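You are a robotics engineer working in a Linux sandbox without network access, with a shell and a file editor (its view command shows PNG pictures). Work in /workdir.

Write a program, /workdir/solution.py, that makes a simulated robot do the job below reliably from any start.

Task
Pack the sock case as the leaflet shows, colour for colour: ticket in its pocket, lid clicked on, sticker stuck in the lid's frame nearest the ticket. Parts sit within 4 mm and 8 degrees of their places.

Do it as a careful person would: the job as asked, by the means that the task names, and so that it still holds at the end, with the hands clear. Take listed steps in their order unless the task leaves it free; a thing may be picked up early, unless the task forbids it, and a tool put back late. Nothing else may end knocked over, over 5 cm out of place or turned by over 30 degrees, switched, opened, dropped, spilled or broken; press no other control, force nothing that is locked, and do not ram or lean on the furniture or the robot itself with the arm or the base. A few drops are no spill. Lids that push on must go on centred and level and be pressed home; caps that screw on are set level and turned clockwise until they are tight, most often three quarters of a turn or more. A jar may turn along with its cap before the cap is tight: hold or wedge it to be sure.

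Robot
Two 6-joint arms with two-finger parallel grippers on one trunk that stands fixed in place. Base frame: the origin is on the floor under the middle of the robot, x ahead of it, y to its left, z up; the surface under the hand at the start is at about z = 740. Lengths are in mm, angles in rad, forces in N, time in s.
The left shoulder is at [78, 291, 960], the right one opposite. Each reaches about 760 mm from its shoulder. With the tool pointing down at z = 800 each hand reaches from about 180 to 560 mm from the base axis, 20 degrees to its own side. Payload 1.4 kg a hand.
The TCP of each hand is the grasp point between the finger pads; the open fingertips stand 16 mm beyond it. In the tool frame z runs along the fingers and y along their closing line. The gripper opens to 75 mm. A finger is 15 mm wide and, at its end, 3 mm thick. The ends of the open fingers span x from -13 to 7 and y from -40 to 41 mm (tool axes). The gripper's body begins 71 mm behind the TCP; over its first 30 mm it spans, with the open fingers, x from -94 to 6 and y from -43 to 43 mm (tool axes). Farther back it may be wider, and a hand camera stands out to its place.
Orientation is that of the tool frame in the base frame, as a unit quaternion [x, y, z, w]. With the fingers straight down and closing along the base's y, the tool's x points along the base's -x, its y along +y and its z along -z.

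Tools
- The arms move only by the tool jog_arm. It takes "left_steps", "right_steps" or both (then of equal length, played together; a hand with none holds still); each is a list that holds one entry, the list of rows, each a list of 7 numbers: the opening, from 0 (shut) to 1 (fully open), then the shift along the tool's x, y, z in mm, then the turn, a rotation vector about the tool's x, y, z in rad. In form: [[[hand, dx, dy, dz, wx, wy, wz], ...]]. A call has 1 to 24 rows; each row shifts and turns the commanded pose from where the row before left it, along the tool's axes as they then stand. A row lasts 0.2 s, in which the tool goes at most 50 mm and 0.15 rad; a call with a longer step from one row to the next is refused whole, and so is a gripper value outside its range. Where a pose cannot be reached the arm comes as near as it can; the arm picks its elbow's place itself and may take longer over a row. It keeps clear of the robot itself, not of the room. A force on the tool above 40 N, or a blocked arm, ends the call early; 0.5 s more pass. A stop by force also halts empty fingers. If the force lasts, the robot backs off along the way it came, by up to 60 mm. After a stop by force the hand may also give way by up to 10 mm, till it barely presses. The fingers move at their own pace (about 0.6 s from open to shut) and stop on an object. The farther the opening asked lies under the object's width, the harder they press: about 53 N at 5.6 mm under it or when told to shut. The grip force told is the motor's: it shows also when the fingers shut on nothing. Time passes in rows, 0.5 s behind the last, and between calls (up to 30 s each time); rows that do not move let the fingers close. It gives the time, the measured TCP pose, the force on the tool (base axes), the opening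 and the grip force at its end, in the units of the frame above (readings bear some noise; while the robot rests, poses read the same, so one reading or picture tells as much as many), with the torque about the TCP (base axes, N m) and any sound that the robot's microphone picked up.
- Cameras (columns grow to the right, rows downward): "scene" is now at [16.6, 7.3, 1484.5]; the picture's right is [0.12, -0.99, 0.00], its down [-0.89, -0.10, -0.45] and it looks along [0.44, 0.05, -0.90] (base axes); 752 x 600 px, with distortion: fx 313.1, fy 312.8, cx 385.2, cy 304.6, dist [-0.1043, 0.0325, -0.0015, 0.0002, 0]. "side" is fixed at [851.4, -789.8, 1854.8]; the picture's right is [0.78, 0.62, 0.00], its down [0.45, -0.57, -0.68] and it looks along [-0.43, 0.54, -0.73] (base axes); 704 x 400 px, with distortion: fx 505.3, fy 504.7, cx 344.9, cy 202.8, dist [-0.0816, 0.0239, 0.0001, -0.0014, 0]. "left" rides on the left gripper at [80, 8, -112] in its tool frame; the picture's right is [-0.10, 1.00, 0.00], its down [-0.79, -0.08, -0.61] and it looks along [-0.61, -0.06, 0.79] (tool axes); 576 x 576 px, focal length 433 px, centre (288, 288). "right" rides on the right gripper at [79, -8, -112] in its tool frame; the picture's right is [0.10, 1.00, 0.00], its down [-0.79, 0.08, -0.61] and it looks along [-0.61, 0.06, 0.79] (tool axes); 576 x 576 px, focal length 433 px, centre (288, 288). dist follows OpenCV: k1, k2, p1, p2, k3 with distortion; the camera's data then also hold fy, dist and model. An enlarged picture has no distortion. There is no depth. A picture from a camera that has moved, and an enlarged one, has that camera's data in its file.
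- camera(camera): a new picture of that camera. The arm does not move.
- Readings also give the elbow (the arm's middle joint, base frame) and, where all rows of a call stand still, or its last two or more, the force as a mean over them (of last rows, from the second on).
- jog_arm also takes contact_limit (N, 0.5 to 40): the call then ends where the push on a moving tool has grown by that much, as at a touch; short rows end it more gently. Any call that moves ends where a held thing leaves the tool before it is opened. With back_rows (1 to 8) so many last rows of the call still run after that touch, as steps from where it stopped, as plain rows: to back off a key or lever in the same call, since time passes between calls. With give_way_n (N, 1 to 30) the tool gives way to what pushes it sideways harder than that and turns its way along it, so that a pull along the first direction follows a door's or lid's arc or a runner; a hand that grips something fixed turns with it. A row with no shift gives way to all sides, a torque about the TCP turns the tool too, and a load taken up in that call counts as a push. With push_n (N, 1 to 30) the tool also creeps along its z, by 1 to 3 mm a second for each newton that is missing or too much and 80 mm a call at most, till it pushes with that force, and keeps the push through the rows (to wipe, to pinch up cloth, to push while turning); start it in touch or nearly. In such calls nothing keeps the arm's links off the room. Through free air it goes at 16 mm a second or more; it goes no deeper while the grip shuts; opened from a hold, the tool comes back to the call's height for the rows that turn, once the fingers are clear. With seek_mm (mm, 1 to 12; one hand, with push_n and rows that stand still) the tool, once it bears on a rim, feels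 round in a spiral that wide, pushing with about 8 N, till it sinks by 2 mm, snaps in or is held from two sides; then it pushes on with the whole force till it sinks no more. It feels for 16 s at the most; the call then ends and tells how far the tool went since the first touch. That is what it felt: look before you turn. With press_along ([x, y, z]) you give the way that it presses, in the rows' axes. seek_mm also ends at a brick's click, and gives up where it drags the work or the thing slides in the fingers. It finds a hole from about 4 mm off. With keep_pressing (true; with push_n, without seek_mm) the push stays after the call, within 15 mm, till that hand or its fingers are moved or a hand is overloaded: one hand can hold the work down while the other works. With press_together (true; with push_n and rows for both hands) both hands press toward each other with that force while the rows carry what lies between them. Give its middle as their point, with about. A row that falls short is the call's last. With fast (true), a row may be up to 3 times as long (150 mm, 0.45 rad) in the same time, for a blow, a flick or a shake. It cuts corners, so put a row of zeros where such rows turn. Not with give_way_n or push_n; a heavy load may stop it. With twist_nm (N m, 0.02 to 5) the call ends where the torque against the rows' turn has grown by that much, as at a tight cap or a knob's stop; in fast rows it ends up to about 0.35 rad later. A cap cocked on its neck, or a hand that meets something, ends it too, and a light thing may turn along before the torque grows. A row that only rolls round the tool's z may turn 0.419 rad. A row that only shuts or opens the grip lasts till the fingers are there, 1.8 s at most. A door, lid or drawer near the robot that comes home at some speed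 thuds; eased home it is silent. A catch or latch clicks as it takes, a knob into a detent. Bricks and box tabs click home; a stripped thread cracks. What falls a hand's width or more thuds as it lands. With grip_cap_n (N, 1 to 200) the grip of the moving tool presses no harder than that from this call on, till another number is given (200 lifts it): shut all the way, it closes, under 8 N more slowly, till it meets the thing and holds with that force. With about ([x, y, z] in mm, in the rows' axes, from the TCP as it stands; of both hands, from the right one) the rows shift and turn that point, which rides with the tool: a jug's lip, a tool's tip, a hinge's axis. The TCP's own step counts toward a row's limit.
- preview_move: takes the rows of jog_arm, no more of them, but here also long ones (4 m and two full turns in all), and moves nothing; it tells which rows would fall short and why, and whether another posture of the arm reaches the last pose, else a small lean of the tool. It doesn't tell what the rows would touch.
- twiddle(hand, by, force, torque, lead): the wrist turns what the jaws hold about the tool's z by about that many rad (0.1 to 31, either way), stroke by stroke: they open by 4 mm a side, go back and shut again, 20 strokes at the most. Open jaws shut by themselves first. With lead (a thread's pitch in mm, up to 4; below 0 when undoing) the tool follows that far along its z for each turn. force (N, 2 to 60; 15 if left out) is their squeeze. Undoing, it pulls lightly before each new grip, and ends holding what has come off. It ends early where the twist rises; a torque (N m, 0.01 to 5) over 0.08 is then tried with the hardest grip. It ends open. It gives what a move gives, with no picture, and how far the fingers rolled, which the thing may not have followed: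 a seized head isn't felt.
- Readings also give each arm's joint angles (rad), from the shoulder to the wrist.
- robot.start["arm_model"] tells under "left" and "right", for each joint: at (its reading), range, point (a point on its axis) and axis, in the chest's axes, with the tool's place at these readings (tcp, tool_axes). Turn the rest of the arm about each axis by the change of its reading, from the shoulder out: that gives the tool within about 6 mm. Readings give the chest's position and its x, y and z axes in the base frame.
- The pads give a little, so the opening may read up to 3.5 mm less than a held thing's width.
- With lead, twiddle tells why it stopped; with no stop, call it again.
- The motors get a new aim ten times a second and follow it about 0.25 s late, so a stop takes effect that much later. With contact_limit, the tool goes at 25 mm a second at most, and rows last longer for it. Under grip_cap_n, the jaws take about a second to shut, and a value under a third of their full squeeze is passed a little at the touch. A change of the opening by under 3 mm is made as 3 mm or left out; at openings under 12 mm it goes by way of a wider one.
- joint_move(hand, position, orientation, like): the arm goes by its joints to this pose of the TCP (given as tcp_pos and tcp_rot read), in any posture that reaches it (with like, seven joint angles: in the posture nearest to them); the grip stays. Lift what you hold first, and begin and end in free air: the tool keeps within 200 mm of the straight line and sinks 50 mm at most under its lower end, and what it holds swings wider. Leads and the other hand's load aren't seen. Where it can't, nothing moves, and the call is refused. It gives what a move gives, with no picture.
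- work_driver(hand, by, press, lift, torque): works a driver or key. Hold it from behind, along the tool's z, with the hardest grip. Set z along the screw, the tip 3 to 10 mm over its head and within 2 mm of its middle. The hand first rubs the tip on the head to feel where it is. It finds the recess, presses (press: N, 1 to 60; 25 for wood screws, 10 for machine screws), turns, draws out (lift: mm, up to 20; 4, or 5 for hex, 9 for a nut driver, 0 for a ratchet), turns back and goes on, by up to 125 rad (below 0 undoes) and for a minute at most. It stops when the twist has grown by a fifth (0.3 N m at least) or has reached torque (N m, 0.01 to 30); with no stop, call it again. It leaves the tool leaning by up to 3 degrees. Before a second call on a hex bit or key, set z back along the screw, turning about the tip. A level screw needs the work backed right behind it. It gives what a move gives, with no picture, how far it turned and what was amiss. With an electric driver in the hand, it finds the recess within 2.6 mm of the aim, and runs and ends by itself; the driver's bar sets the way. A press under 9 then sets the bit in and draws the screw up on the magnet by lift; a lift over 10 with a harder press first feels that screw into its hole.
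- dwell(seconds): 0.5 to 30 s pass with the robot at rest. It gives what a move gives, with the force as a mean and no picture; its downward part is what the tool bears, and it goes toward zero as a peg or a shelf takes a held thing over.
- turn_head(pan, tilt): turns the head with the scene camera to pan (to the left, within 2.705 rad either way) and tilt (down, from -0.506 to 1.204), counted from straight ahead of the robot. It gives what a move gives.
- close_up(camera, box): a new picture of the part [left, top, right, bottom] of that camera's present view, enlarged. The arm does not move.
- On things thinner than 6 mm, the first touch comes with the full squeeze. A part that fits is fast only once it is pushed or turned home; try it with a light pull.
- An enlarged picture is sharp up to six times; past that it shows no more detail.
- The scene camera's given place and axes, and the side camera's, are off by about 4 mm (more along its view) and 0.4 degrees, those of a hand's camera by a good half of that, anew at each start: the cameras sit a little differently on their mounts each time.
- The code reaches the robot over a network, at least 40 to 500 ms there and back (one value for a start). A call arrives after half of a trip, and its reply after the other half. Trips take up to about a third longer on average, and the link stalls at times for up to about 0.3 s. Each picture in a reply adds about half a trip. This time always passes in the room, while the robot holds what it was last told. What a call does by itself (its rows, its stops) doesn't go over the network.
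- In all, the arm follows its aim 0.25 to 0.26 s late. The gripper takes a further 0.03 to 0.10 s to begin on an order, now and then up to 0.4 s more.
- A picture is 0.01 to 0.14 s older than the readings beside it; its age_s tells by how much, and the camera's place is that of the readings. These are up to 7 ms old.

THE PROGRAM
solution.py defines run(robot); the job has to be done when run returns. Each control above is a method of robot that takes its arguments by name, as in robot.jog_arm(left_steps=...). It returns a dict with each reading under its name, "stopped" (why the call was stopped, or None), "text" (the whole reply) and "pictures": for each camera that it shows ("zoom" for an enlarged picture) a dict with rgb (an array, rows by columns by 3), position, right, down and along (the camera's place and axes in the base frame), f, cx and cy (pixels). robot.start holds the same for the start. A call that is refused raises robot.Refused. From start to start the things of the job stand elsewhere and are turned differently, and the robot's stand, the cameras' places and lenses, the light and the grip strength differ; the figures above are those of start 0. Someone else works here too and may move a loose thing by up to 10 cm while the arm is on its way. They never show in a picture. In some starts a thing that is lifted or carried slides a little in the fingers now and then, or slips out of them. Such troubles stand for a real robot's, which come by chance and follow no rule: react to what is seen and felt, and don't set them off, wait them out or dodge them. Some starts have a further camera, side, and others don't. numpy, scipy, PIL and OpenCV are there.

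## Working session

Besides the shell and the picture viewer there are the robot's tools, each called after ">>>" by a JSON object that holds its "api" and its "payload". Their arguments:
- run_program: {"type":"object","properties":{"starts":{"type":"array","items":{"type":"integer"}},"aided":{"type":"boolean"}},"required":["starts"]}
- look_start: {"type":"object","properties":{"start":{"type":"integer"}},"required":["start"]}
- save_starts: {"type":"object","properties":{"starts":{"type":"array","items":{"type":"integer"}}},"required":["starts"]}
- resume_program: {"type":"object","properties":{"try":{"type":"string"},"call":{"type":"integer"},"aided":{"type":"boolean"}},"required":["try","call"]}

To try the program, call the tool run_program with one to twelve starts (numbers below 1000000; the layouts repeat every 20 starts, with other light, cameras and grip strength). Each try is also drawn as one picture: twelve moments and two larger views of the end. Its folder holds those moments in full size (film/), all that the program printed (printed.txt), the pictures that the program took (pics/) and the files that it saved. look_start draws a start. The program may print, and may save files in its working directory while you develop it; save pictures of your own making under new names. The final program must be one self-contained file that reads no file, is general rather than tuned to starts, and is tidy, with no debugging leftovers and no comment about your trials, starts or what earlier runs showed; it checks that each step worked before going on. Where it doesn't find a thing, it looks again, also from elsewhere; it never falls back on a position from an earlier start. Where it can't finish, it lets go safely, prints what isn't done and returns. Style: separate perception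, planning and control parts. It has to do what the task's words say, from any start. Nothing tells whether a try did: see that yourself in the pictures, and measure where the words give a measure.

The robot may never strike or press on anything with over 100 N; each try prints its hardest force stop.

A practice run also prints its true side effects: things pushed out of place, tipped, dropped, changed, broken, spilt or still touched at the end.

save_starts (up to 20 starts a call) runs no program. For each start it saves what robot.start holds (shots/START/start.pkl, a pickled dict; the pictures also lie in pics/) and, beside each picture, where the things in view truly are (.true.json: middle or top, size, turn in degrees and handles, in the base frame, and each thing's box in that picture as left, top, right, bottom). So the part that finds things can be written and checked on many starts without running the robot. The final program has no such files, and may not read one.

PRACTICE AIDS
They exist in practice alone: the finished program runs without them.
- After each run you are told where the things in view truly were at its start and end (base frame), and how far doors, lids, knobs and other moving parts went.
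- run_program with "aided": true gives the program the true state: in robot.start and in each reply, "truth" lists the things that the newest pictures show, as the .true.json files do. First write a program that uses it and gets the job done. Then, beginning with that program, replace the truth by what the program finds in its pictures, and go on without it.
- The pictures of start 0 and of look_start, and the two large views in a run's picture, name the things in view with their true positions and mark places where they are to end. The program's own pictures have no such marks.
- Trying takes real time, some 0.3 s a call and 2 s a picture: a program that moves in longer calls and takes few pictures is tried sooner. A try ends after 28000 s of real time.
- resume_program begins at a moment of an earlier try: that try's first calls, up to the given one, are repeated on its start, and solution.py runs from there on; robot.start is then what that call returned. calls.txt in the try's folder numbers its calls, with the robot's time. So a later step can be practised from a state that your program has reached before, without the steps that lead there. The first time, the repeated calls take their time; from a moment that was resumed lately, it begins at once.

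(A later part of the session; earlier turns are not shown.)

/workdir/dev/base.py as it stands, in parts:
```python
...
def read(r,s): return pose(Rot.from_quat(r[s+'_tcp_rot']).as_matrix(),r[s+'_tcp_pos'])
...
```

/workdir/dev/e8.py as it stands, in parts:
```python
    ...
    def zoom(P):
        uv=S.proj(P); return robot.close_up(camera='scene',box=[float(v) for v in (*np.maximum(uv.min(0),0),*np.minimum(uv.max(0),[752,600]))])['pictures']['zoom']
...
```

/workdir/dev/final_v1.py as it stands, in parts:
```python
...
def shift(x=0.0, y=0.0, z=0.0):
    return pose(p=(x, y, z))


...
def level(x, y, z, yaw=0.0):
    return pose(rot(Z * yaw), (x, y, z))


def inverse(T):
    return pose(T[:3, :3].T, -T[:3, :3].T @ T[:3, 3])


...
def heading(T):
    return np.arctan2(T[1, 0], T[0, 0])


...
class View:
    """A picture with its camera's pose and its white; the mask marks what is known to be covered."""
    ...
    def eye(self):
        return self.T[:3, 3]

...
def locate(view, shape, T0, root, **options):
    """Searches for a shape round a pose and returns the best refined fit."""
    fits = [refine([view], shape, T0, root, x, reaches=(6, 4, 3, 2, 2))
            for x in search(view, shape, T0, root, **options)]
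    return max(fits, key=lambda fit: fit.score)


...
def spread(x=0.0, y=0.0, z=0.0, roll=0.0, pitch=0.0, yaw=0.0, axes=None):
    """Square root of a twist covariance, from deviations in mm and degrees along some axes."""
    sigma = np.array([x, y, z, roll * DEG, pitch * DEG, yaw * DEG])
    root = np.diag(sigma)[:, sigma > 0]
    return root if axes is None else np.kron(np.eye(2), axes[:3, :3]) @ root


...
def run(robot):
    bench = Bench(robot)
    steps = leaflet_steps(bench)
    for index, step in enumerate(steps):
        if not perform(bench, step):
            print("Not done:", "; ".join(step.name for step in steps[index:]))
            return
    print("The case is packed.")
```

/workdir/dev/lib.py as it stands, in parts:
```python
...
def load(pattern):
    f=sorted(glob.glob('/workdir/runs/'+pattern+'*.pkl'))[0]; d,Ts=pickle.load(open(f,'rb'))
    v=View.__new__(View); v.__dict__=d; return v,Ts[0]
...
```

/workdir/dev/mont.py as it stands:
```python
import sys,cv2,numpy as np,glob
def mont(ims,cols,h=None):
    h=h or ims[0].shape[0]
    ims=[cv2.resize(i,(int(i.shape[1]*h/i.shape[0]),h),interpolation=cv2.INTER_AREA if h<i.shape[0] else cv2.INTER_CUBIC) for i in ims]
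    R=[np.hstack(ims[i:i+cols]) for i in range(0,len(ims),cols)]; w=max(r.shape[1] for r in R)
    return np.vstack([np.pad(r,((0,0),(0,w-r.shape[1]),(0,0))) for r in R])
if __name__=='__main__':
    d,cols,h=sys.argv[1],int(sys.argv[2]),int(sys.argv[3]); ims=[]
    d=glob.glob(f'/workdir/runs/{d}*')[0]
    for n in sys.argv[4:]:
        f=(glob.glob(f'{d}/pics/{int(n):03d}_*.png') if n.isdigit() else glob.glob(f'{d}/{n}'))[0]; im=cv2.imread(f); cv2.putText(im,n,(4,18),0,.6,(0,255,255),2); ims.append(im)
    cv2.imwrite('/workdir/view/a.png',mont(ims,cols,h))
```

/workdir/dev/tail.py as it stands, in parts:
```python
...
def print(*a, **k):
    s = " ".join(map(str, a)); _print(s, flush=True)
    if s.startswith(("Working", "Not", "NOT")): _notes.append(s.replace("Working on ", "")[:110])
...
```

```bash
cd /workdir; cat src/m_rolls.py; sed -n 1,95p src/c_view.py
```

```text
def take_roll(bench, rolls, targets):
    """Takes that of some standing rolls which goes best to a target; returns the load and its sense."""
    move, roll = max(((plan_roll(bench.arms, roll.T[:3, 3], targets, bench.obstacles(roll)), roll)
                      for roll in rolls), key=lambda choice: choice[0].score)
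    what = f"{roll.colour} roll"
    arm, grasp = feasible(move, what).arm, inverse(roll.T) @ move.pick
    arm.grip(ROLL_GAPS[0])
    arm.travel(raised(move.pick, 50), TRAVEL_HEIGHT)
    seen = bench.sight_roll(arm, arm.look(), roll)
    aim = pose(p=(seen - roll.T)[:3, 3]) @ move.pick
    hand = close_on(arm, aim, aim, ROLL_WIDTHS, what, ROLL_GRIP, (2, 1.5, 2, 1.2, 1.2, 5))
    held = inverse(hand) @ pose(roll.T[:3, :3], seen[:3, 3])
    held[1, 3] = 0
    bench.loose.remove(roll)
    bench.vacated.append(roll.T[:2, 3])
    return Load(arm, held, inverse(bench.case) @ move.place @ inverse(grasp), ROLL_WIDTHS), roll.sense


class RollsStep:
    """The rolls go into their cells row by row; those that get nudged are centred again."""

    name = "the rolls in the middle of their cells"

    def __init__(self, bench, cells):
        self.bench, self.drift = bench, np.zeros(3)
        self.cells = [CellStep(bench, colour, cell, self.drift) for colour, cell in cells]
        self.open = list(self.cells)

    def take(self):
        bench = self.bench
        bench.find_rolls()
        while self.open:
            keep(bench, self, 18 - len(self.open))  #D
            cell = min(self.open, key=lambda cell: (-cell.cell[0, 3], not cell.ready()))
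            print("==", 18 - len(self.open), cell.name, max(a.time for a in bench.arms))  #D
            self.open.remove(cell)
            if not cell.ready():
                bench.find_rolls(cell.colour)
            if cell.ready() or perform(bench, RightingStep(bench, cell.colour)):
                perform(bench, cell)

    def done(self):
        print("== 18 recheck")  #D
        self.open = [cell for cell in self.cells if not cell.done()]
        return not self.open


class CellStep:
    """A roll of one colour goes into the middle of its cell; drift is how far rolls tend to land off."""

    def __init__(self, bench, colour, cell, drift):
        self.bench, self.colour, self.cell, self.drift = bench, colour, cell, drift
        self.what, self.name = f"{colour} roll", f"a {colour} roll in its cell"
        self.released = self.off = None
        self.sense, self.fresh, self.tolerance = 1, False, 2.3

    def ready(self):
        return bool(self.released or self.bench.standing(self.colour))

    def take(self):
        if self.released and self.off is None and self.done():
            return None
        return self.centre() if self.released else self.fetch()

    def fetch(self):
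        bench = self.bench
        bench.find_case()
        bench.find_rolls(self.colour)
        if not self.ready():
            raise Trouble(f"no standing {self.what} is found")
        load, self.sense = take_roll(bench, bench.standing(self.colour),
                                     [apply(bench.case, self.cell[:3, 3] - self.drift)])
        return load

    def put(self, load):
        bench, arm = self.bench, load.arm
        arm.travel(load.hand(raised(bench.case @ load.place, 76)), TRAVEL_HEIGHT)
        view = arm.look()
        load.check(view, roll_shape(view, load.pose, self.sense), self.what, (2.5, 0.5, 2.5, 0.5, 1, 2),
                   0.25 * bench.strictness)
        case = bench.sight_case(arm, view, [roll_outline(load.pose)])
        seat = load.hand(case @ load.place)
        arm.move(raised(seat, 49), step=8)
        arm.settle(raised(seat, 49), (1.2, 1.2, 2, 1.5, 1.5, 8), load.held[:3, 3])
        arm.move(raised(seat, 10), step=8, free=False)
        if (arm.pose - seat)[2, 3] > 25:
            raise Trouble(f"the {self.what} doesn't go into its cell")
        bench.packed.append(self.cell)
        self.fresh = True
        self.set_down(arm, load.held[:3, 3], seat)

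    def set_down(self, arm, middle, seat, *way):
        """Lets the roll go just over its seat; middle is its point in the hand."""
        try:
            if way:
                arm.move(*way, step=2, free=False)
            arm.settle(raised(seat, 3.5), (0.8, 0.8, 1.5, 1.5, 1.5, 8), middle, tries=6)
        finally:
            self.released = arm, middle, inverse(self.bench.case) @ raised(arm.pose, (seat - arm.pose)[2, 3])
            arm.grip(ROLL_GAPS[1])
        arm.move(raised(arm.pose, 35), step=10, free=False)

    def centre(self):
        """Takes the roll again much as it was let go, and shifts it by what it lies off."""
        (arm, middle, hand), case = self.released, self.bench.case
        off, self.off = self.off, None
        arm.grip(ROLL_GAPS[1])
        arm.travel(raised(case @ hand, 35), TRAVEL_HEIGHT)
        grasp = raised(case @ hand, 5)
        close_on(arm, grasp, grasp, ROLL_WIDTHS, self.what, ROLL_GRIP, (1, 1, 2, 1.2, 1.2, 3))
        seat = pose(p=-case[:3, :3] @ off) @ arm.pose
        self.set_down(arm, middle, seat, raised(seat, 5))
        self.released = arm, middle, shift(z=-5) @ self.released[2]

    def views(self):
        """Pictures of the case, each with the case's pose in it: the head's, then the hands'."""
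        bench = self.bench
        bench.find_case()
        yield bench.shown, bench.case
        for arm, view in bench.hand_views(apply(bench.case @ self.cell, Z * ROLL_HALF), 260.0):
            mask = view.mask.copy()
            case, view.mask = bench.sight_case(arm, view, least=0.4), mask
            yield view, case

    def done(self):
        """Looks at the cell; notes by how much its roll lies off, or that it is empty."""
        if self.released is None:
            return False
        for view, case in self.views():
            top = case @ self.cell @ shift(z=GROOVE_TOP)
            tops = find_spirals(view, top, (8, 8), self.sense)
            print("  cell", [(round(float(a), 2), xyt(inverse(top) @ T)[:2], roll_colour(view, T) if view.white is not None else "") for a, T in tops], self.drift)  #D
            if tops:
                break
        else:
            self.bench.packed = [cell for cell in self.bench.packed if cell is not self.cell]
            self.released = None
            return False
        off = (inverse(top) @ tops[0][1])[:3, 3]
        self.drift += 0.25 * off * self.fresh
        self.fresh = False
        if np.linalg.norm(off) > self.tolerance:
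            self.off = off
            self.tolerance = min(self.tolerance + 0.2, 3.3)
            return False
        self.tolerance = max(self.tolerance, 2.9)
        return True


class RightingStep:
    """A roll that lies on its side is stood up on the mat; one that is in the way is set aside first."""

    def __init__(self, bench, colour):
        self.bench, self.colour = bench, colour
        self.what, self.name = f"lying {colour} roll", f"a {colour} roll stood up"
        self.laid = None

    def take(self):
        bench = self.bench
        if self.done():
            return None
        source = bench.find_lying_roll(self.colour, self.laid)
        spots = bench.free_spots()
        if not len(spots):
            raise Trouble(f"there is no room for the {self.what}")
        arm = min(bench.arms, key=lambda arm: np.linalg.norm(arm.kinematics.base - source[:3, 3])
                  + np.linalg.norm(arm.kinematics.base[:2] - spots[0]))
        move, target = plan_righting(arm, source, spots, bench.obstacles())
        behind = source[:3, 3] + 120 * arm.inward(source)
        in_way = [roll for roll in bench.loose if np.linalg.norm(roll.T[:3, 3] - behind) < 100]
        if move.merit < 0 and in_way:
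            spot = max(spots, key=lambda spot: np.linalg.norm(spot - behind[:2]))
            return take_roll(bench, in_way, [(*spot, MAT + ROLL_HALF)])[0]
        feasible(move, self.what)
        arm.grip(arm.FULL_GAP)
        aim = pose(p=(self.sight(arm, move.pick, source) - source)[:3, 3]) @ move.pick
        deep = arm.farthest(aim, 12 if move.merit < 0.3 else 0)
        print("   deeper", (deep - aim)[:3, 3])  #D
        hand = close_on(arm, deep, deep, ROLL_WIDTHS, self.what, ROLL_GRIP, (2.5, 2.5, 2.5, 2.5, 2.5, 2.5))
        held = inverse(hand) @ aim @ inverse(move.place) @ target
        held[1, 3] = 0
        return Load(arm, held, inverse(bench.case) @ target, ROLL_WIDTHS)

    def sight(self, arm, pick, source):
        """Brings the hand over its grasp and returns where its camera, there or higher up, shows the roll."""
        over = raised(pick, 48)
        higher = plan_view(arm, source[:3, 3], heading(pick) + np.pi, 220, self.bench.obstacles())
        for T in (over, higher)[:1 + (higher is not None)]:
            arm.travel(T, TRAVEL_HEIGHT)
            view = arm.look()
            fit, seen = refine_lying(view, source, 18)
            print("   sight", fit, xyt(inverse(source) @ seen)); dump("lying", view)  #D
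            if fit > 0.6:
                break
        else:
            if self.bench.strictness == 1:
                raise Trouble(f"the {arm.side} hand's camera doesn't show the {self.what} where it should be")
            seen = source
        if T is not over:
            arm.travel(over, TRAVEL_HEIGHT)
        return seen

    def put(self, load):
        arm, hand = load.arm, load.hand(self.bench.case @ load.place)
        arm.travel(raised(hand, 40), TRAVEL_HEIGHT + 20)
        arm.move(raised(hand, -3), step=4, free=False)
        print("   down", xyt(inverse(self.bench.case @ load.place) @ load.pose), arm.force)  #D
        arm.look()  #D
        arm.relax()
        arm.grip(arm.FULL_GAP)
        self.laid = load.pose
        arm.move(raised(arm.pose, 48), step=8, free=False)

    def done(self):
        self.bench.find_rolls()
        return bool(self.bench.standing(self.colour))


# =============================================================================================
# Perception: pictures and edge fitting
# =============================================================================================


class View:
    """A picture with its camera's pose and its white; the mask marks what is known to be covered."""

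    def __init__(self, picture, white=None):
        self.rgb, self.white = np.asarray(picture["rgb"]), white
        axes = np.array([picture["right"], picture["down"], picture["along"]], float).T
        self.reported = pose(orthonormal(axes), picture["position"])
        self.T = self.reported
        self.f = np.array([picture["f"], picture.get("fy", picture["f"])], float)
        self.centre = np.array([picture["cx"], picture["cy"]], float)
        self.k = np.array(picture.get("dist", np.zeros(5)), float)
        self.size = np.array(self.rgb.shape[1::-1])
        self.mask = np.zeros(self.rgb.shape[:2], np.uint8)
        self._maps = {}

    @property
    def eye(self):
        return self.T[:3, 3]

    def project(self, points):
        local = (np.asarray(points) - self.eye) @ self.T[:3, :3]
        n = local[..., :2] / np.maximum(local[..., 2:], 1.0)
        if self.k.any():
            r2 = np.minimum((n * n).sum(-1, keepdims=True), 3.0)
            n = n * (1 + self.k[0] * r2 + self.k[1] * r2 * r2)
        return n * self.f + self.centre

    def shows(self, uv, margin=3):
        inside = ((uv > margin) & (uv < self.size - margin)).all(-1)
        pixel = np.clip(uv, 0, self.size - 1).astype(int)
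        return inside & (self.mask[pixel[..., 1], pixel[..., 0]] == 0)

    def cover(self, points, grow=5):
        """Masks the convex body that these points span."""
        hull = cv2.convexHull(np.clip(self.project(points), -2e4, 2e4).astype(np.int32))
        cv2.fillConvexPoly(self.mask, hull, 1)
        cv2.polylines(self.mask, [hull], True, 1, max(1, 2 * grow))

    def feature(self, kind):
        if kind not in self._maps:
            self._maps[kind] = kind(cv2.GaussianBlur(self.rgb.astype(np.float32), (0, 0), 0.6))
        return self._maps[kind]

    def sample(self, image, points):
        return read_pixels(image, self.project(points))


def read_pixels(image, uv):
    grid = (uv - 0.5).astype(np.float32).reshape(-1, uv.shape[-2], 2)
    values = cv2.remap(image, grid, None, cv2.INTER_LINEAR, borderMode=cv2.BORDER_REPLICATE)
    return values.reshape(uv.shape[:-1] + image.shape[2:])


def whiteness(rgb):
    return np.log(rgb.min(-1) + 8)


def paper(rgb):
    """Whiteness as a share of the picture's whitest, without the thin dark lines of print."""
    return ndimage.grey_closing(rgb.min(-1), 9) / np.percentile(rgb.min(-1), 99.5)


def brightness(rgb):
    return np.log(rgb.mean(-1) + 8)


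def warmth(rgb):
    return np.log((rgb[..., 0] + 15) / (rgb[..., 2] + 15))


def tan(rgb):
    return np.log(rgb[..., 0] + 8) + 0.5 * warmth(rgb)


def blueness(rgb):
    return -warmth(rgb)


def edge(a, b, falling, step=4.0, trim=0.0):
    """Samples (point, direction, way in which the feature falls) along a straight edge."""
    a, b = np.asarray(a, float), np.asarray(b, float)
    length = np.linalg.norm(b - a)
    count = max(2, int((length - 2 * trim) / step) + 1)
    along = np.linspace(trim, length - trim, count)[:, None]
    direction = (b - a) / length
    return np.hstack([a + along * direction, np.tile(np.r_[direction, falling], (count, 1))])


def project_edges(view, edges, T):
    """Base points, pixels and pixel normals (toward the falling side) of edge samples."""
```

```bash
cd /workdir; cat src/n_lid.py; cat runs/045_start135/printed.txt; cat dev/sub.py dev/build.sh dev/only.py dev/tail.py
```

```text
class LidStep:
    """The lid goes over the nearest corner of the case first, then down level, and is pressed home.

    If it has come down wrongly it is laid aside, and the steps in contents are gone over again.
    """

    name = "the lid clicked on"

    def __init__(self, bench, contents):
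        self.bench, self.contents = bench, contents
        self.home, self.clicks = None, 0
        self.upset = self.clicked = False

    def take(self):
        bench = self.bench
        self.home = bench.lid if self.home is None else self.home
        bench.find_case()
        bench.find_lid()
        if self.on_case():
            return None
        if bench.lid[2, 3] > MAT + 6:
            self.lay_aside(self.grasp(self.home))
        if self.upset:
            if not all(perform(bench, step) for step in self.contents):
                raise Trouble("what is in the case isn't in order")
            self.upset = False
            bench.find_lid()
        return self.grasp(bench.case @ shift(z=LID_SEAT))

    def grasp(self, target):
        bench = self.bench
        target = turned_like(target, bench.lid)
        move, lean = None, 0.0
        for angle in np.arange(0, 25, 6) * DEG:
            other = plan_lid(bench.arms, bench.lid, target, bench.obstacles(), angle)
            if move is None or move.merit < 0.25 and other.merit > move.merit + 0.1:
                move, lean = other, angle
        arm, tip = feasible(move, "lid").arm, tipping(bench.lid, lean)
        print("  lean", lean / DEG)  #D
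        grasp = inverse(bench.lid @ tip) @ move.pick
        arm.grip(HANDLE_GAP)
        arm.travel(raised(move.pick, 55), TRAVEL_HEIGHT)
        lid = bench.sight_lid(arm) @ tip
        hand = close_on(arm, lid @ grasp, lid, HANDLE_WIDTHS, "lid's handle", within=(1, 2, 1.2, 0.8, 0.8, 0.8))
        return Load(arm, pinched(hand, lid, grasp), inverse(bench.case) @ target, HANDLE_WIDTHS)

    def lay_aside(self, load):
        arm, place = load.arm, turned_like(self.home, load.pose)
        self.upset = True
        arm.carry(raised(load.hand(place), 25), raised(load.hand(place), CASE_RIM + 40)[2, 3])
        arm.move(raised(load.hand(place), -3), step=4, free=False)
        arm.relax()
        arm.grip(HANDLE_GAP)
        self.bench.lid = place
        arm.move(raised(arm.pose, 35), step=10, free=False)

    def put(self, load):
        try:
            if not any(self.fit_on(load, out, push) for out, push in ((4.5, 5), (5.5, 2.5), (4, 3.5), (6, 6))):
                raise Trouble("the lid rests on the case's rim")
        except Trouble:
            if load.kept():
                self.lay_aside(load)
            raise
        self.press_home(load)

    def aim(self, load, case, out, height, rise):
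        """The hand with the lid's leading corner that far out and over the rim, its neighbours higher by rise."""
        signs = np.sign(apply(inverse(case), load.arm.kinematics.base)) * (1, 1, 0)
        corner = pose(p=signs * (*CASE_OUTER, 0) + Z * LID_SEAT)
        tilt = rise / 2 * np.array([-signs[1] / CASE_OUTER[1], signs[0] / CASE_OUTER[0], 0])
        return load.hand(case @ pose(p=out * signs + Z * (CASE_RIM - LID_SEAT + height)) @ corner
                         @ turn(tilt) @ inverse(corner) @ load.place)

    def sight_case(self, load):
        """The case's pose by the hand's reckoning; the head's camera, which shows the lid over it, has a say."""
        bench, view = self.bench, load.arm.look()
        load.check(view, LID, "lid", (2, 0.5, 1.5, 0.6, 1.5, 0.6))
        case = bench.sight_case(load.arm, view, least=0)
        lid = bench.case @ inverse(case) @ load.pose
        fit = locate(bench.scene.look(lid, LID_HALF), LID, lid, spread(4, 4, 4, 1, 1, 0.7), draws=4000)
        off = (fit.T - lid)[:3, 3] * (1, 1, 0) * (fit.share > 0.4)
        print("   head", round(fit.share, 2), xyt(inverse(lid) @ fit.T))  #D
        return pose(p=-off * max(0.0, 1 - 1.5 / (np.linalg.norm(off) + 1e-6))) @ case

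    def fit_on(self, load, out, push):
        """Hooks the leading corner over the rim and lowers the rest; False if the lid stays on the rim."""
        arm, centre = load.arm, load.held[:3, 3]
        over = self.aim(load, self.bench.case, 0, 32, 0)
        arm.carry(over, over[2, 3] + 8)
        case = self.sight_case(load)
        self.clicks = arm.clicks

        def aim(*where):
            return self.aim(load, case, *where)

        def corners():
            print("   lid at", xyt(inverse(case) @ load.pose @ inverse(load.place) @ shift(z=LID_SEAT)) - (0, 0, LID_SEAT, 0, 0, 0), arm.force)  #D
            return apply(inverse(case @ load.place) @ load.pose, lattice((-90, 90), (-120, 120), (0,)))[:, 2]

        arm.move(aim(out, 4, 11), step=5)
        arm.settle(aim(out, 4, 11), (0.8, 0.8, 1.2, 0.4, 0.4, 0.25), centre, case)
        arm.move(aim(out, -8, 11), step=3, free=False)
        arm.settle(aim(out, -8, 11), (1.2, 1.2, 1.2, 0.5, 0.5, 0.3), centre, case, 3)
        if corners().min() > CASE_RIM - LID_SEAT - 2.5:
            return False
        arm.move(aim(1.5, -13, 11), aim(-push, -16, 11), step=2.5, free=False)
        if corners().min() > CASE_RIM - LID_SEAT - 3:
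            return False
        arm.move(aim(1 - push, -15, 0), step=2, free=False)
        for wiggle in (0, 1, 1.8):
            arm.move(*[aim(-3, -15, 0) @ load.held @ level(*wiggle * np.array(way)) @ inverse(load.held)
                       for way in ((3, 0, 0, DEG), (0, 3, 0, -DEG), (-3, 0, 0, DEG), (0, -3, 0, -DEG)) if wiggle],
                     aim(-1.5, -14, 0), step=2, free=False)
            if corners().max() < 10 or arm.clicks > self.clicks:
                return True
        return False

    def press_home(self, load):
        arm = load.arm
        try:
            arm.press(35 if arm.clicks == self.clicks else 12, load.held[:3, 3])
        finally:
            self.clicked = arm.clicks > self.clicks
            print("   snap", self.clicked, arm.force)  #D
            self.bench.lid = self.bench.case @ load.place
            arm.grip(HANDLE_GAP)
        arm.move(raised(arm.pose, 35), step=10, free=False)

    def on_case(self):
        off = inverse(self.bench.case) @ self.bench.lid
        print("  lid", xyt(off))  #D
        return self.clicked and np.linalg.norm(off[:3, 3] - Z * LID_SEAT) < 9

    def done(self):
        self.bench.find_case()
        self.bench.find_lid()
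        return self.on_case()


class StickerStep:
    """The sticker is peeled off its block by its free end, laid far end first, and pressed."""

    name = "the sticker stuck in its frame"
    PEEL_TILT, LAY_TILT, FREE = 60 * DEG, 30 * DEG, 55.0
    DROOP = level(-1.6, 2.8, 0, -2 * DEG)  # what the head's camera makes of the far end's hanging down

    def __init__(self, bench):
        self.bench = bench
        self.laid = self.pressed = False

    def frame(self, lid):
        """The lid's frame that is nearest the ticket, in the case's sense."""
        return turned_like(lid, self.bench.case) @ shift(-FRAME_X, 0, LID_TOP)

    def take(self):
        bench, arm = self.bench, self.bench.left
        if self.laid:
            if not self.pressed:
                self.press()
            return None
        bench.find_lid()
        bench.find_block()
        source = locate(bench.shown, STICKER, bench.block @ STICKER_ON_BLOCK, spread(4, 4, yaw=3)).T
        print("  sticker", xyt(inverse(bench.block) @ source))  #D

        def hand(y, z, gap):
            return scooping(source, self.PEEL_TILT, y, z, gap)

        arm.grip(STICKER_GAP)
        arm.travel(hand(48, 22, STICKER_GAP), TRAVEL_HEIGHT + 30)
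        source = bench.sight(arm, arm.look(), STICKER, source, spread(2, 2, 1, yaw=1), "sticker", 0.5).T
        arm.move(hand(44, 8, STICKER_GAP), hand(31, -14, STICKER_GAP), step=5)
        arm.settle(hand(28, -14, STICKER_GAP), (1.2, 1.2, 1.5, 1.5, 1.5, 1.5))
        arm.move(hand(27, -4, 42), hand(22, 2, 30), step=4, gap=30, free=False, grip_cap_n=20)
        arm.move(hand(15, 7, 0), step=4, gap=0, free=False)
        arm.grip(0, 20)
        print("   gap", arm.gap, xyt(inverse(hand(15, 7, 0)) @ arm.pose))  #D
        arm.move(hand(4, 25, 0), hand(-6, 44, 0), hand(0, 75, 0), step=4, free=False)
        return Load(arm, inverse(scooping(np.eye(4), 0, self.FREE - STICKER_HALF[1], 0, 0)), None, PAPER_WIDTHS)

    def aim(self, load, frame, height, free=None):
        """The hand with the sticker tipped up about its far end, or with only a free length off the lid."""
        far, lying = shift(y=-STICKER_HALF[1]), 0 if free is None else self.FREE - free
        return load.hand(frame @ shift(0, lying, height) @ far @ turn(X * self.LAY_TILT)
                         @ shift(y=-lying) @ inverse(far))

    def error(self, load, frame, shape, T):
        """How the sticker, expected at T, lies off in the frame's plane, as the head's camera shows it.

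        frame and T are poses by the hand's reckoning.
        """
        bench = self.bench
        shown = self.frame(bench.lid)
        view, true = bench.scene.look(shown @ shift(z=-10), (60, 80), 60), shown @ inverse(frame)
        cover_gripper(view, true @ load.arm.pose, 0)
        fit = locate(view, shape, true @ T, spread(3, 3, yaw=2.5, axes=shown), draws=2000)
        print("   sticker off", round(fit.share, 2), fit.count, xyt(inverse(shown) @ fit.T @ inverse(true @ T) @ shown), xyt(inverse(frame) @ T))  #D
        dump("stheld", view, (shape, fit.T))  #D
        if fit.share < 0.4 * bench.strictness:
            load.unseen += 1
            raise Trouble("the sticker isn't seen in the hand")
        return inverse(shown) @ fit.T @ inverse(true @ T) @ shown

    def put(self, load):
        bench, arm = self.bench, load.arm
        arm.travel(self.aim(load, self.frame(bench.lid), 25), TRAVEL_HEIGHT)
        frame = target = self.frame(bench.sight_lid(arm, 0.4))
        tip = apply(load.held, (0, -STICKER_HALF[1], 0))
        arm.move(self.aim(load, frame, 6), step=4)
        target = frame @ inverse(self.error(load, frame, STICKER, load.pose)) @ self.DROOP
        for tolerance in np.linspace(1.7, 3.3, 12):
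            arm.settle(self.aim(load, target, 6), (0.7, 0.7, 1.2, 1, 1, 0.7), tip, tries=6)
            arm.move(self.aim(load, target, -1), self.aim(load, target, 0, 20), step=2.5, free=False)
            stray = inverse(target) @ arm.pose @ inverse(self.aim(load, target, 0, 20)) @ target
            print("   lying", xyt(stray))  #D
            off = self.error(load, frame, STICKER_END, frame)
            if np.linalg.norm(off[:2, 3]) < tolerance and abs(heading(off)) < 2 * tolerance * DEG:
                self.let_go(arm, frame)
                return self.press()
            arm.move(self.aim(load, target, 0), self.aim(load, target, 14), step=3, free=False)
            target = target @ inverse(off) @ level(*0.6 * stray[:2, 3], 0, 0.6 * heading(stray))
            arm.move(self.aim(load, target, 6), step=3, free=False)
        raise Trouble("the sticker doesn't come to lie in its frame")

    def let_go(self, arm, frame):
        """The other hand holds the far end down, so that the glue comes off the finger and not off the lid."""
        bench = self.bench
        spot = apply(self.frame(bench.lid), (0, -24, 0))
        move = feasible(plan_press([bench.right], spot, spot, bench.obstacles() + hand_obstacles(arm.pose)),
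                        "fingertips onto the sticker")
        helper = move.arm
        helper.grip(0)
        helper.travel(raised(move.pick, 40), TRAVEL_HEIGHT)
        helper.move(raised(move.pick, 12), step=6)
        helper.settle(raised(move.pick, 12), (2, 2, 2, 3, 3, 3), tries=4)
        helper.move(raised(move.pick, -15), step=3, free=False)
        print("   holding", xyt(inverse(move.pick) @ helper.pose)[:3], helper.force)  #D
        bench.scene.look(self.frame(bench.lid), (120, 200), 150)  #D
        arm.grip(14)
        self.laid = True
        arm.move(frame @ shift(0, 28, 4) @ inverse(frame) @ arm.pose, step=3, free=False)
        clear = frame @ shift(y=30) @ inverse(frame) @ arm.pose
        arm.move(arm.highest(clear, clear[2, 3] + 50), free=False)
        helper.move(raised(move.pick, 40), step=8, free=False)
        helper.grip(CARD_GAP)
        bench.stand_back(); self.done()  #D

    def press(self):
        """Presses the sticker down with the shut fingertips, from its far end to its near one."""
        bench = self.bench
        bench.stand_back()
        frame = self.frame(bench.lid)
        spots = apply(frame, [(9 * (-1) ** k, y, 0) for k, y in enumerate(np.linspace(-30, 30, 9))])
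        move = feasible(plan_press(bench.arms, spots[0], spots[-1], bench.obstacles()), "fingertips onto the sticker")
        arm = move.arm
        arm.grip(0)
        arm.travel(raised(move.pick, 40), TRAVEL_HEIGHT)
        seen = bench.sight_lid(arm, 0.3) @ inverse(bench.lid)
        for spot in spots:
            hand = seen @ pose(p=spot - spots[0]) @ move.pick
            arm.move(raised(hand, 9), step=8, free=False)
            arm.move(raised(hand, -13), step=4, free=False)
            print("   pressed", xyt(inverse(hand) @ arm.pose)[:3], arm.force)  #D
            arm.move(raised(hand, 12), step=8, free=False)
        arm.move(raised(arm.pose, 30), free=False)
        self.pressed = True
        arm.grip(CARD_GAP)

    def done(self):
        bench = self.bench
        bench.find_lid()
        frame = self.frame(bench.lid)
        fit = locate(bench.shown, STUCK_STICKER, frame, spread(4, 4, yaw=4))
        off = inverse(frame) @ fit.T
        print("  sticker", round(fit.share, 2), xyt(off))  #D
        dump("stuck", bench.shown, (STUCK_STICKER, fit.T))  #D
        return (self.pressed and fit.share > 0.4 and np.linalg.norm(off[:2, 3]) < 4
                and abs(heading(off)) < 8 * DEG)
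Working on the things found and within reach: the right hand's camera doesn't show the lid where it should be
Working on a teal roll in its cell: the right arm can't reach there
Working on a teal roll in its cell: the fingers don't get round the teal roll
Working on the sticker stuck in its frame: the sticker isn't seen in the hand
Working on the sticker stuck in its frame: the sticker isn't seen in the hand
The case is packed.
def sub(f,a,b,n=1):
    f='/workdir/src/'+[x for x in __import__('os').listdir('/workdir/src') if x.startswith(f)][0]
    s=open(f).read(); assert s.count(a)>=1,(f,a); open(f,'w').write(s.replace(a,b) if n==0 else s.replace(a,b,n))
def between(f,a,b,new):
    f='/workdir/src/'+[x for x in __import__('os').listdir('/workdir/src') if x.startswith(f)][0]
    s=open(f).read(); i=s.index(a); j=len(s) if b is None else s.index(b,i); open(f,'w').write(s[:i]+new+s[j:])
#!/bin/bash
cd /workdir; if [ "$1" = final ]; then cat src/*.py | grep -v '#D$' | cat -s | python3 -c "
import sys,re; s=sys.stdin.read(); s=re.sub(r'\n+(?=(class |def |# ===.*\n# [A-Z]|# ---.*\n# [A-Z]))','\n\n\n',s); print(s.rstrip())" > solution.py; else cat src/*.py > solution.py; [ -n "$1" ] && cat dev/$1 >> solution.py; cat dev/tail.py >> solution.py; fi; python3 -m py_compile solution.py
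python3 /workdir/dev/check.py
ONLY=[0,19]

_run, _print, _notes = run, print, []
def print(*a, **k):
    s = " ".join(map(str, a)); _print(s, flush=True)
    if s.startswith(("Working", "Not", "NOT")): _notes.append(s.replace("Working on ", "")[:110])
def run(robot):
    try: _run(robot)
    finally: _print(" " * 2600 + "\n".join(_notes[:12]))
```

```bash
cd /workdir; ls runs/045_start135/pics/*.png | tail -22; python3 - <<'E'
import glob,cv2,sys
sys.path.insert(0,'dev')
from mont import mont
fs=sorted(glob.glob('runs/045_start135/pics/*.png'),key=lambda f:int(f.split('/')[-1].split('_')[0]))[-16:]
ims=[]
for f in fs:
    im=cv2.imread(f); cv2.putText(im,f.split('/')[-1],(4,24),0,.9,(0,255,255),2); ims.append(im)
cv2.imwrite('view/a.png',mont(ims,4,380))
E
```

```text
runs/045_start135/pics/758_right.png
runs/045_start135/pics/759_zoom.png
runs/045_start135/pics/783_zoom.png
runs/045_start135/pics/784_zoom.png
runs/045_start135/pics/785_zoom.png
runs/045_start135/pics/786_zoom.png
runs/045_start135/pics/790_left.png
runs/045_start135/pics/799_left.png
runs/045_start135/pics/801_zoom.png
runs/045_start135/pics/806_zoom.png
runs/045_start135/pics/809_left.png
runs/045_start135/pics/811_zoom.png
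runs/045_start135/pics/816_zoom.png
runs/045_start135/pics/817_zoom.png
runs/045_start135/pics/821_left.png
runs/045_start135/pics/829_left.png
runs/045_start135/pics/831_zoom.png
runs/045_start135/pics/839_zoom.png
runs/045_start135/pics/844_zoom.png
runs/045_start135/pics/851_zoom.png
runs/045_start135/pics/869_right.png
runs/045_start135/pics/903_zoom.png
```

View /workdir/view/a.png

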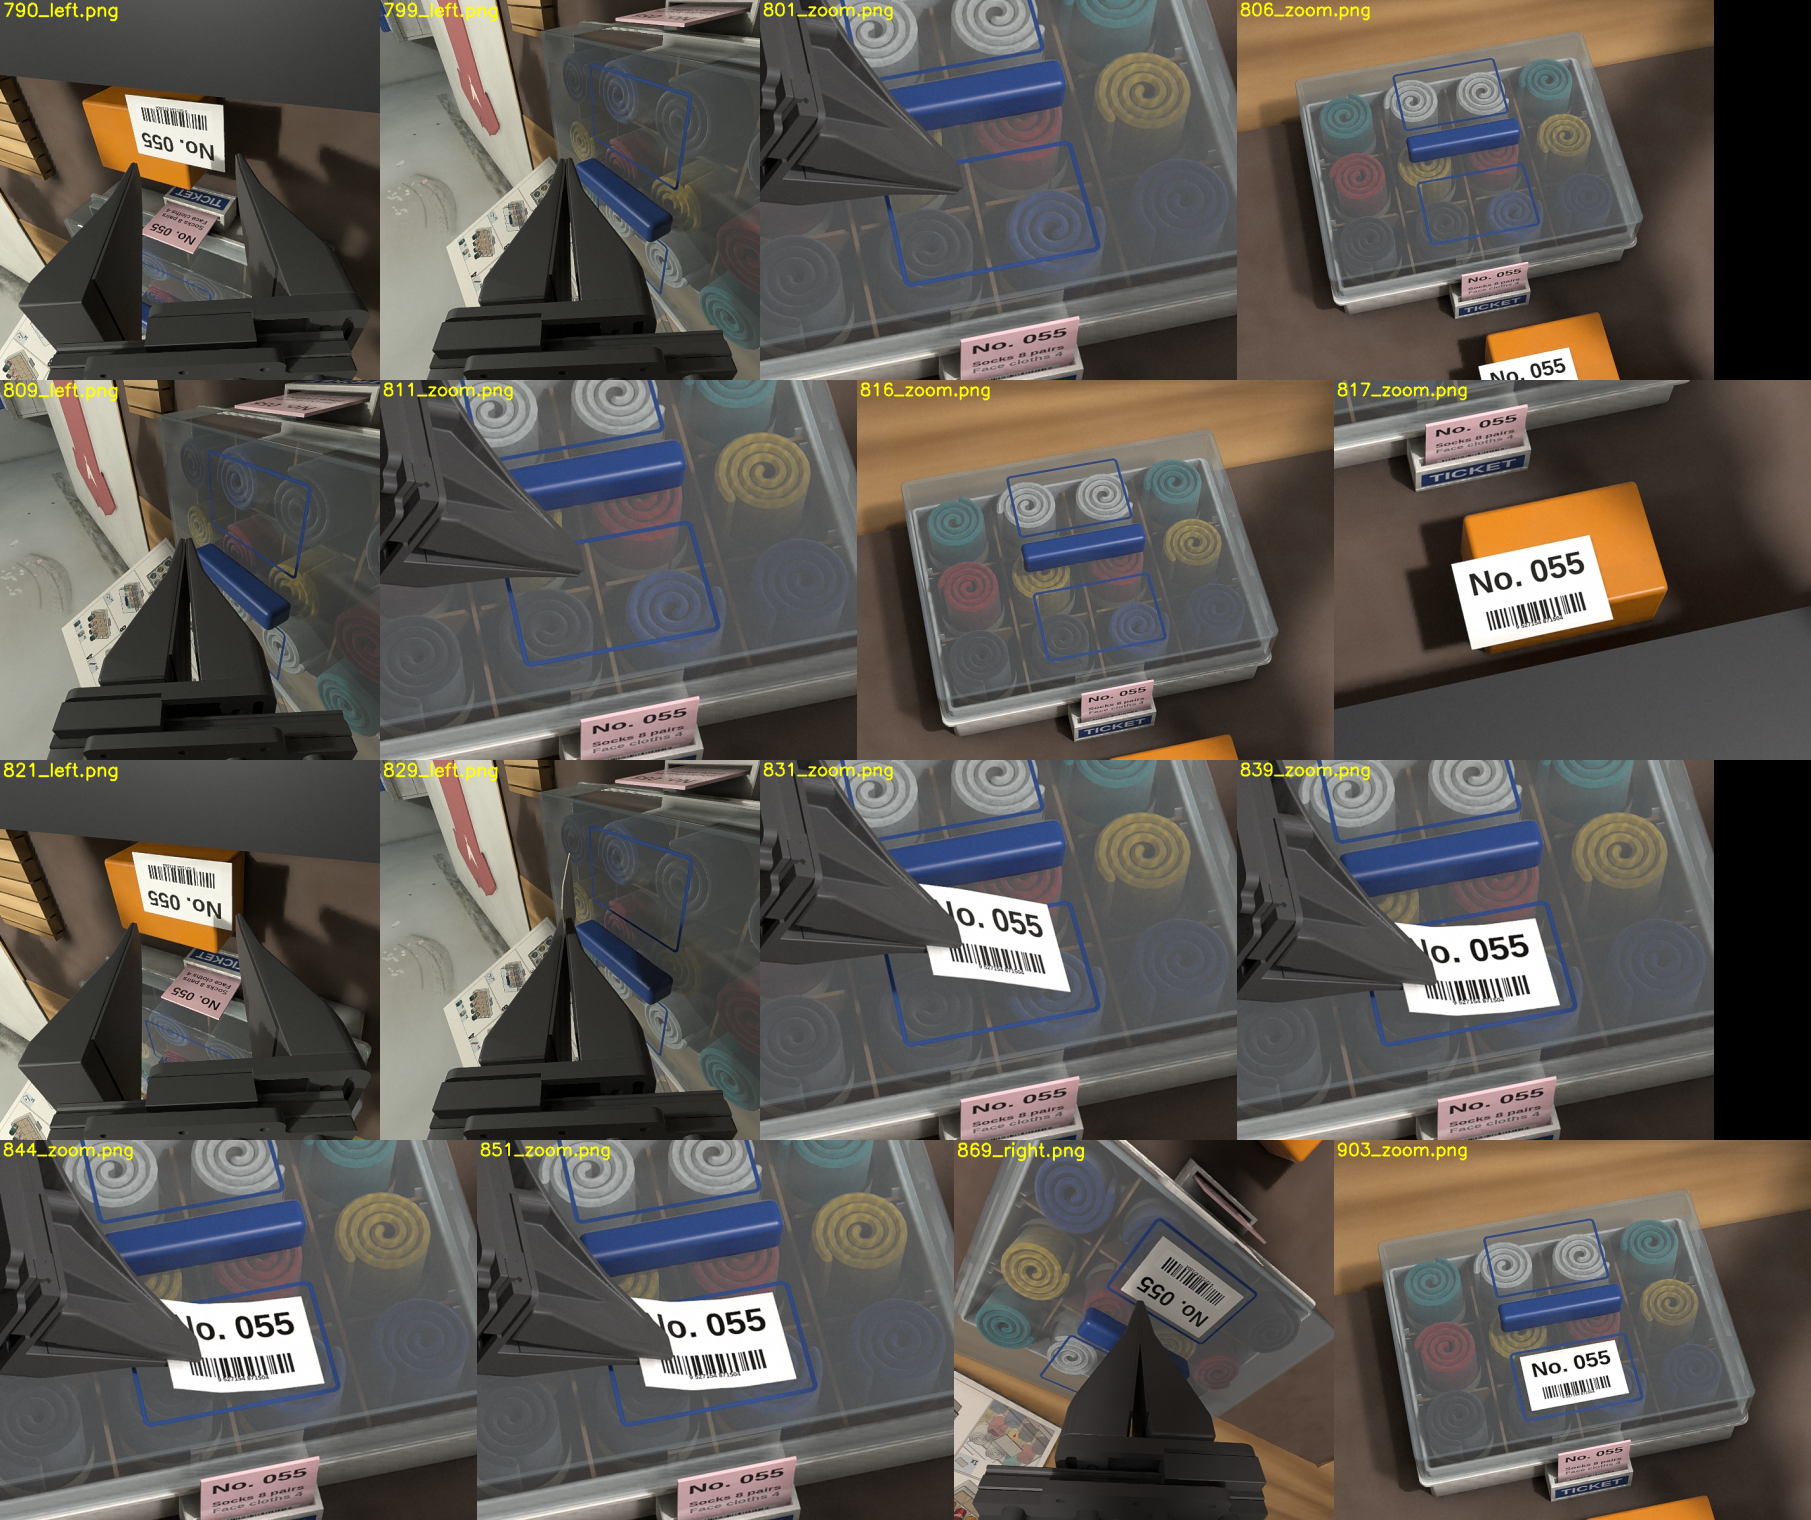

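```bash
cd /workdir; cat dev/t71.py | head -30; cat > dev/ends.py <<'E'
import sys,glob,json,cv2,numpy as np
sys.path.insert(0,'/workdir'); sys.path.insert(0,'/workdir/dev')
import importlib.util
spec=importlib.util.spec_from_file_location('S','/workdir/dev/final_v1.py'); S=importlib.util.module_from_spec(spec); spec.loader.exec_module(S)
from mont import mont
ims=[]
for d in sorted(sum([glob.glob(f'/workdir/runs/{r}_*') for r in sys.argv[1:]],[])):
    f=sorted(glob.glob(d+'/pics/*zoom.png'),key=lambda f:int(f.split('/')[-1].split('_')[0]))[-1]
    j=json.load(open(f[:-3]+'json')); j=j.get('camera',j) if isinstance(j.get('camera'),dict) else j
    im=cv2.imread(f); j['rgb']=im[...,::-1].copy(); v=S.View(j)
    ray=v.T[:3,:3]@np.r_[(v.size/2-v.centre)/v.f,1]; p=v.eye+ray*(S.MAT+S.LID_SEAT+30-v.eye[2])/ray[2]
    lid=S.locate(v,S.LID,S.level(p[0],p[1],S.MAT+S.LID_SEAT),S.spread(10,10,yaw=8),draws=20000,keep=6,first=18)
    frame=lid.T@S.shift(-S.FRAME_X,0,S.LID_TOP); st=S.locate(v,S.STUCK_STICKER,frame,S.spread(4,4,yaw=4)); off=S.inverse(frame)@st.T
    pr=open(d+'/printed.txt').read().strip().split('\n')
    print(d.split('/')[-1],'lid %.2f'%lid.share,'sticker %.2f off'%st.share,off[:2,3].round(1),'%.1f deg'%(S.heading(off)/S.DEG),'|',[l for l in pr if l.startswith(('The case','Not done'))][:1],len([l for l in pr if l.startswith('Working')]))
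    cv2.putText(im,d.split('/')[-1],(4,24),0,.9,(0,255,255),2); ims.append(im)
cv2.imwrite('/workdir/view/a.png',mont(ims,4,400))
E
python3 dev/ends.py 045
```

```text
from lib import *
from mont import mont
import os,json
ims=[]
runs=sorted(glob.glob('/workdir/runs/03[6-9]_*')+glob.glob('/workdir/runs/04[013]_*'),reverse=True)
for k in range(20):
    dx,dy=LAYOUT[k]; got=None
    P=np.array([457+dx+165,-10+dy-290,790.])
    for d in runs:
        if int(d.split('start')[1])%20!=k: continue
        fs=sorted(glob.glob(d+'/pics/*zoom.json'),key=lambda f:-int(os.path.basename(f).split('_')[0]))[:25]
        for f in fs:
            j=json.load(open(f)); j['rgb']=cv2.imread(f[:-5]+'.png'); v=View(j)
            uv=v.project(P+lattice((0,),(-60,60),(-20,50)))
            if v.shows(uv).all(): got=v; break
        if got: break
    if not got: print('none',k); ims.append(np.zeros((240,320,3),np.uint8)); continue
    T=shift(*P)@turn(Y*25*DEG)
    g=np.stack([np.zeros((240,320)),*np.meshgrid(np.linspace(80,-80,320),np.linspace(70,-50,240))],-1)
    im=got.sample(got.rgb,apply(T,g)).copy(); cv2.putText(im,str(k),(3,20),0,.7,(0,0,255),2); ims.append(im)
cv2.imwrite('/workdir/view/a.png',mont(ims,5))
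045_start120 lid 0.40 sticker 0.81 off [0.9 0. ] 0.2 deg | ['The case is packed.'] 0
045_start122 lid 0.46 sticker 1.00 off [ 0.7 -0.6] 0.4 deg | ['The case is packed.'] 0
045_start126 lid 0.78 sticker 1.00 off [-0.1  0.1] 0.2 deg | ['The case is packed.'] 1
045_start128 lid 0.53 sticker 0.55 off [-1.1 -0.2] -0.8 deg | ['The case is packed.'] 1
045_start130 lid 0.92 sticker 1.00 off [-2.2 -0.4] -0.3 deg | ['The case is packed.'] 0
045_start132 lid 0.92 sticker 1.00 off [-0.7  0. ] -0.5 deg | ['The case is packed.'] 0
045_start135 lid 0.77 sticker 0.89 off [0.8 1.2] -0.4 deg | ['The case is packed.'] 5
045_start158 lid 0.10 sticker 0.26 off [-5.7  5.4] -2.0 deg | ['Not done: the long divider in its place; the long divider in its place; the short divider in its place; the short divider in its place; the short divider in its place; the rolls in the middle of their cells; the ticket in its place; the lid clicked on; the sticker stuck in its frame'] 10
```

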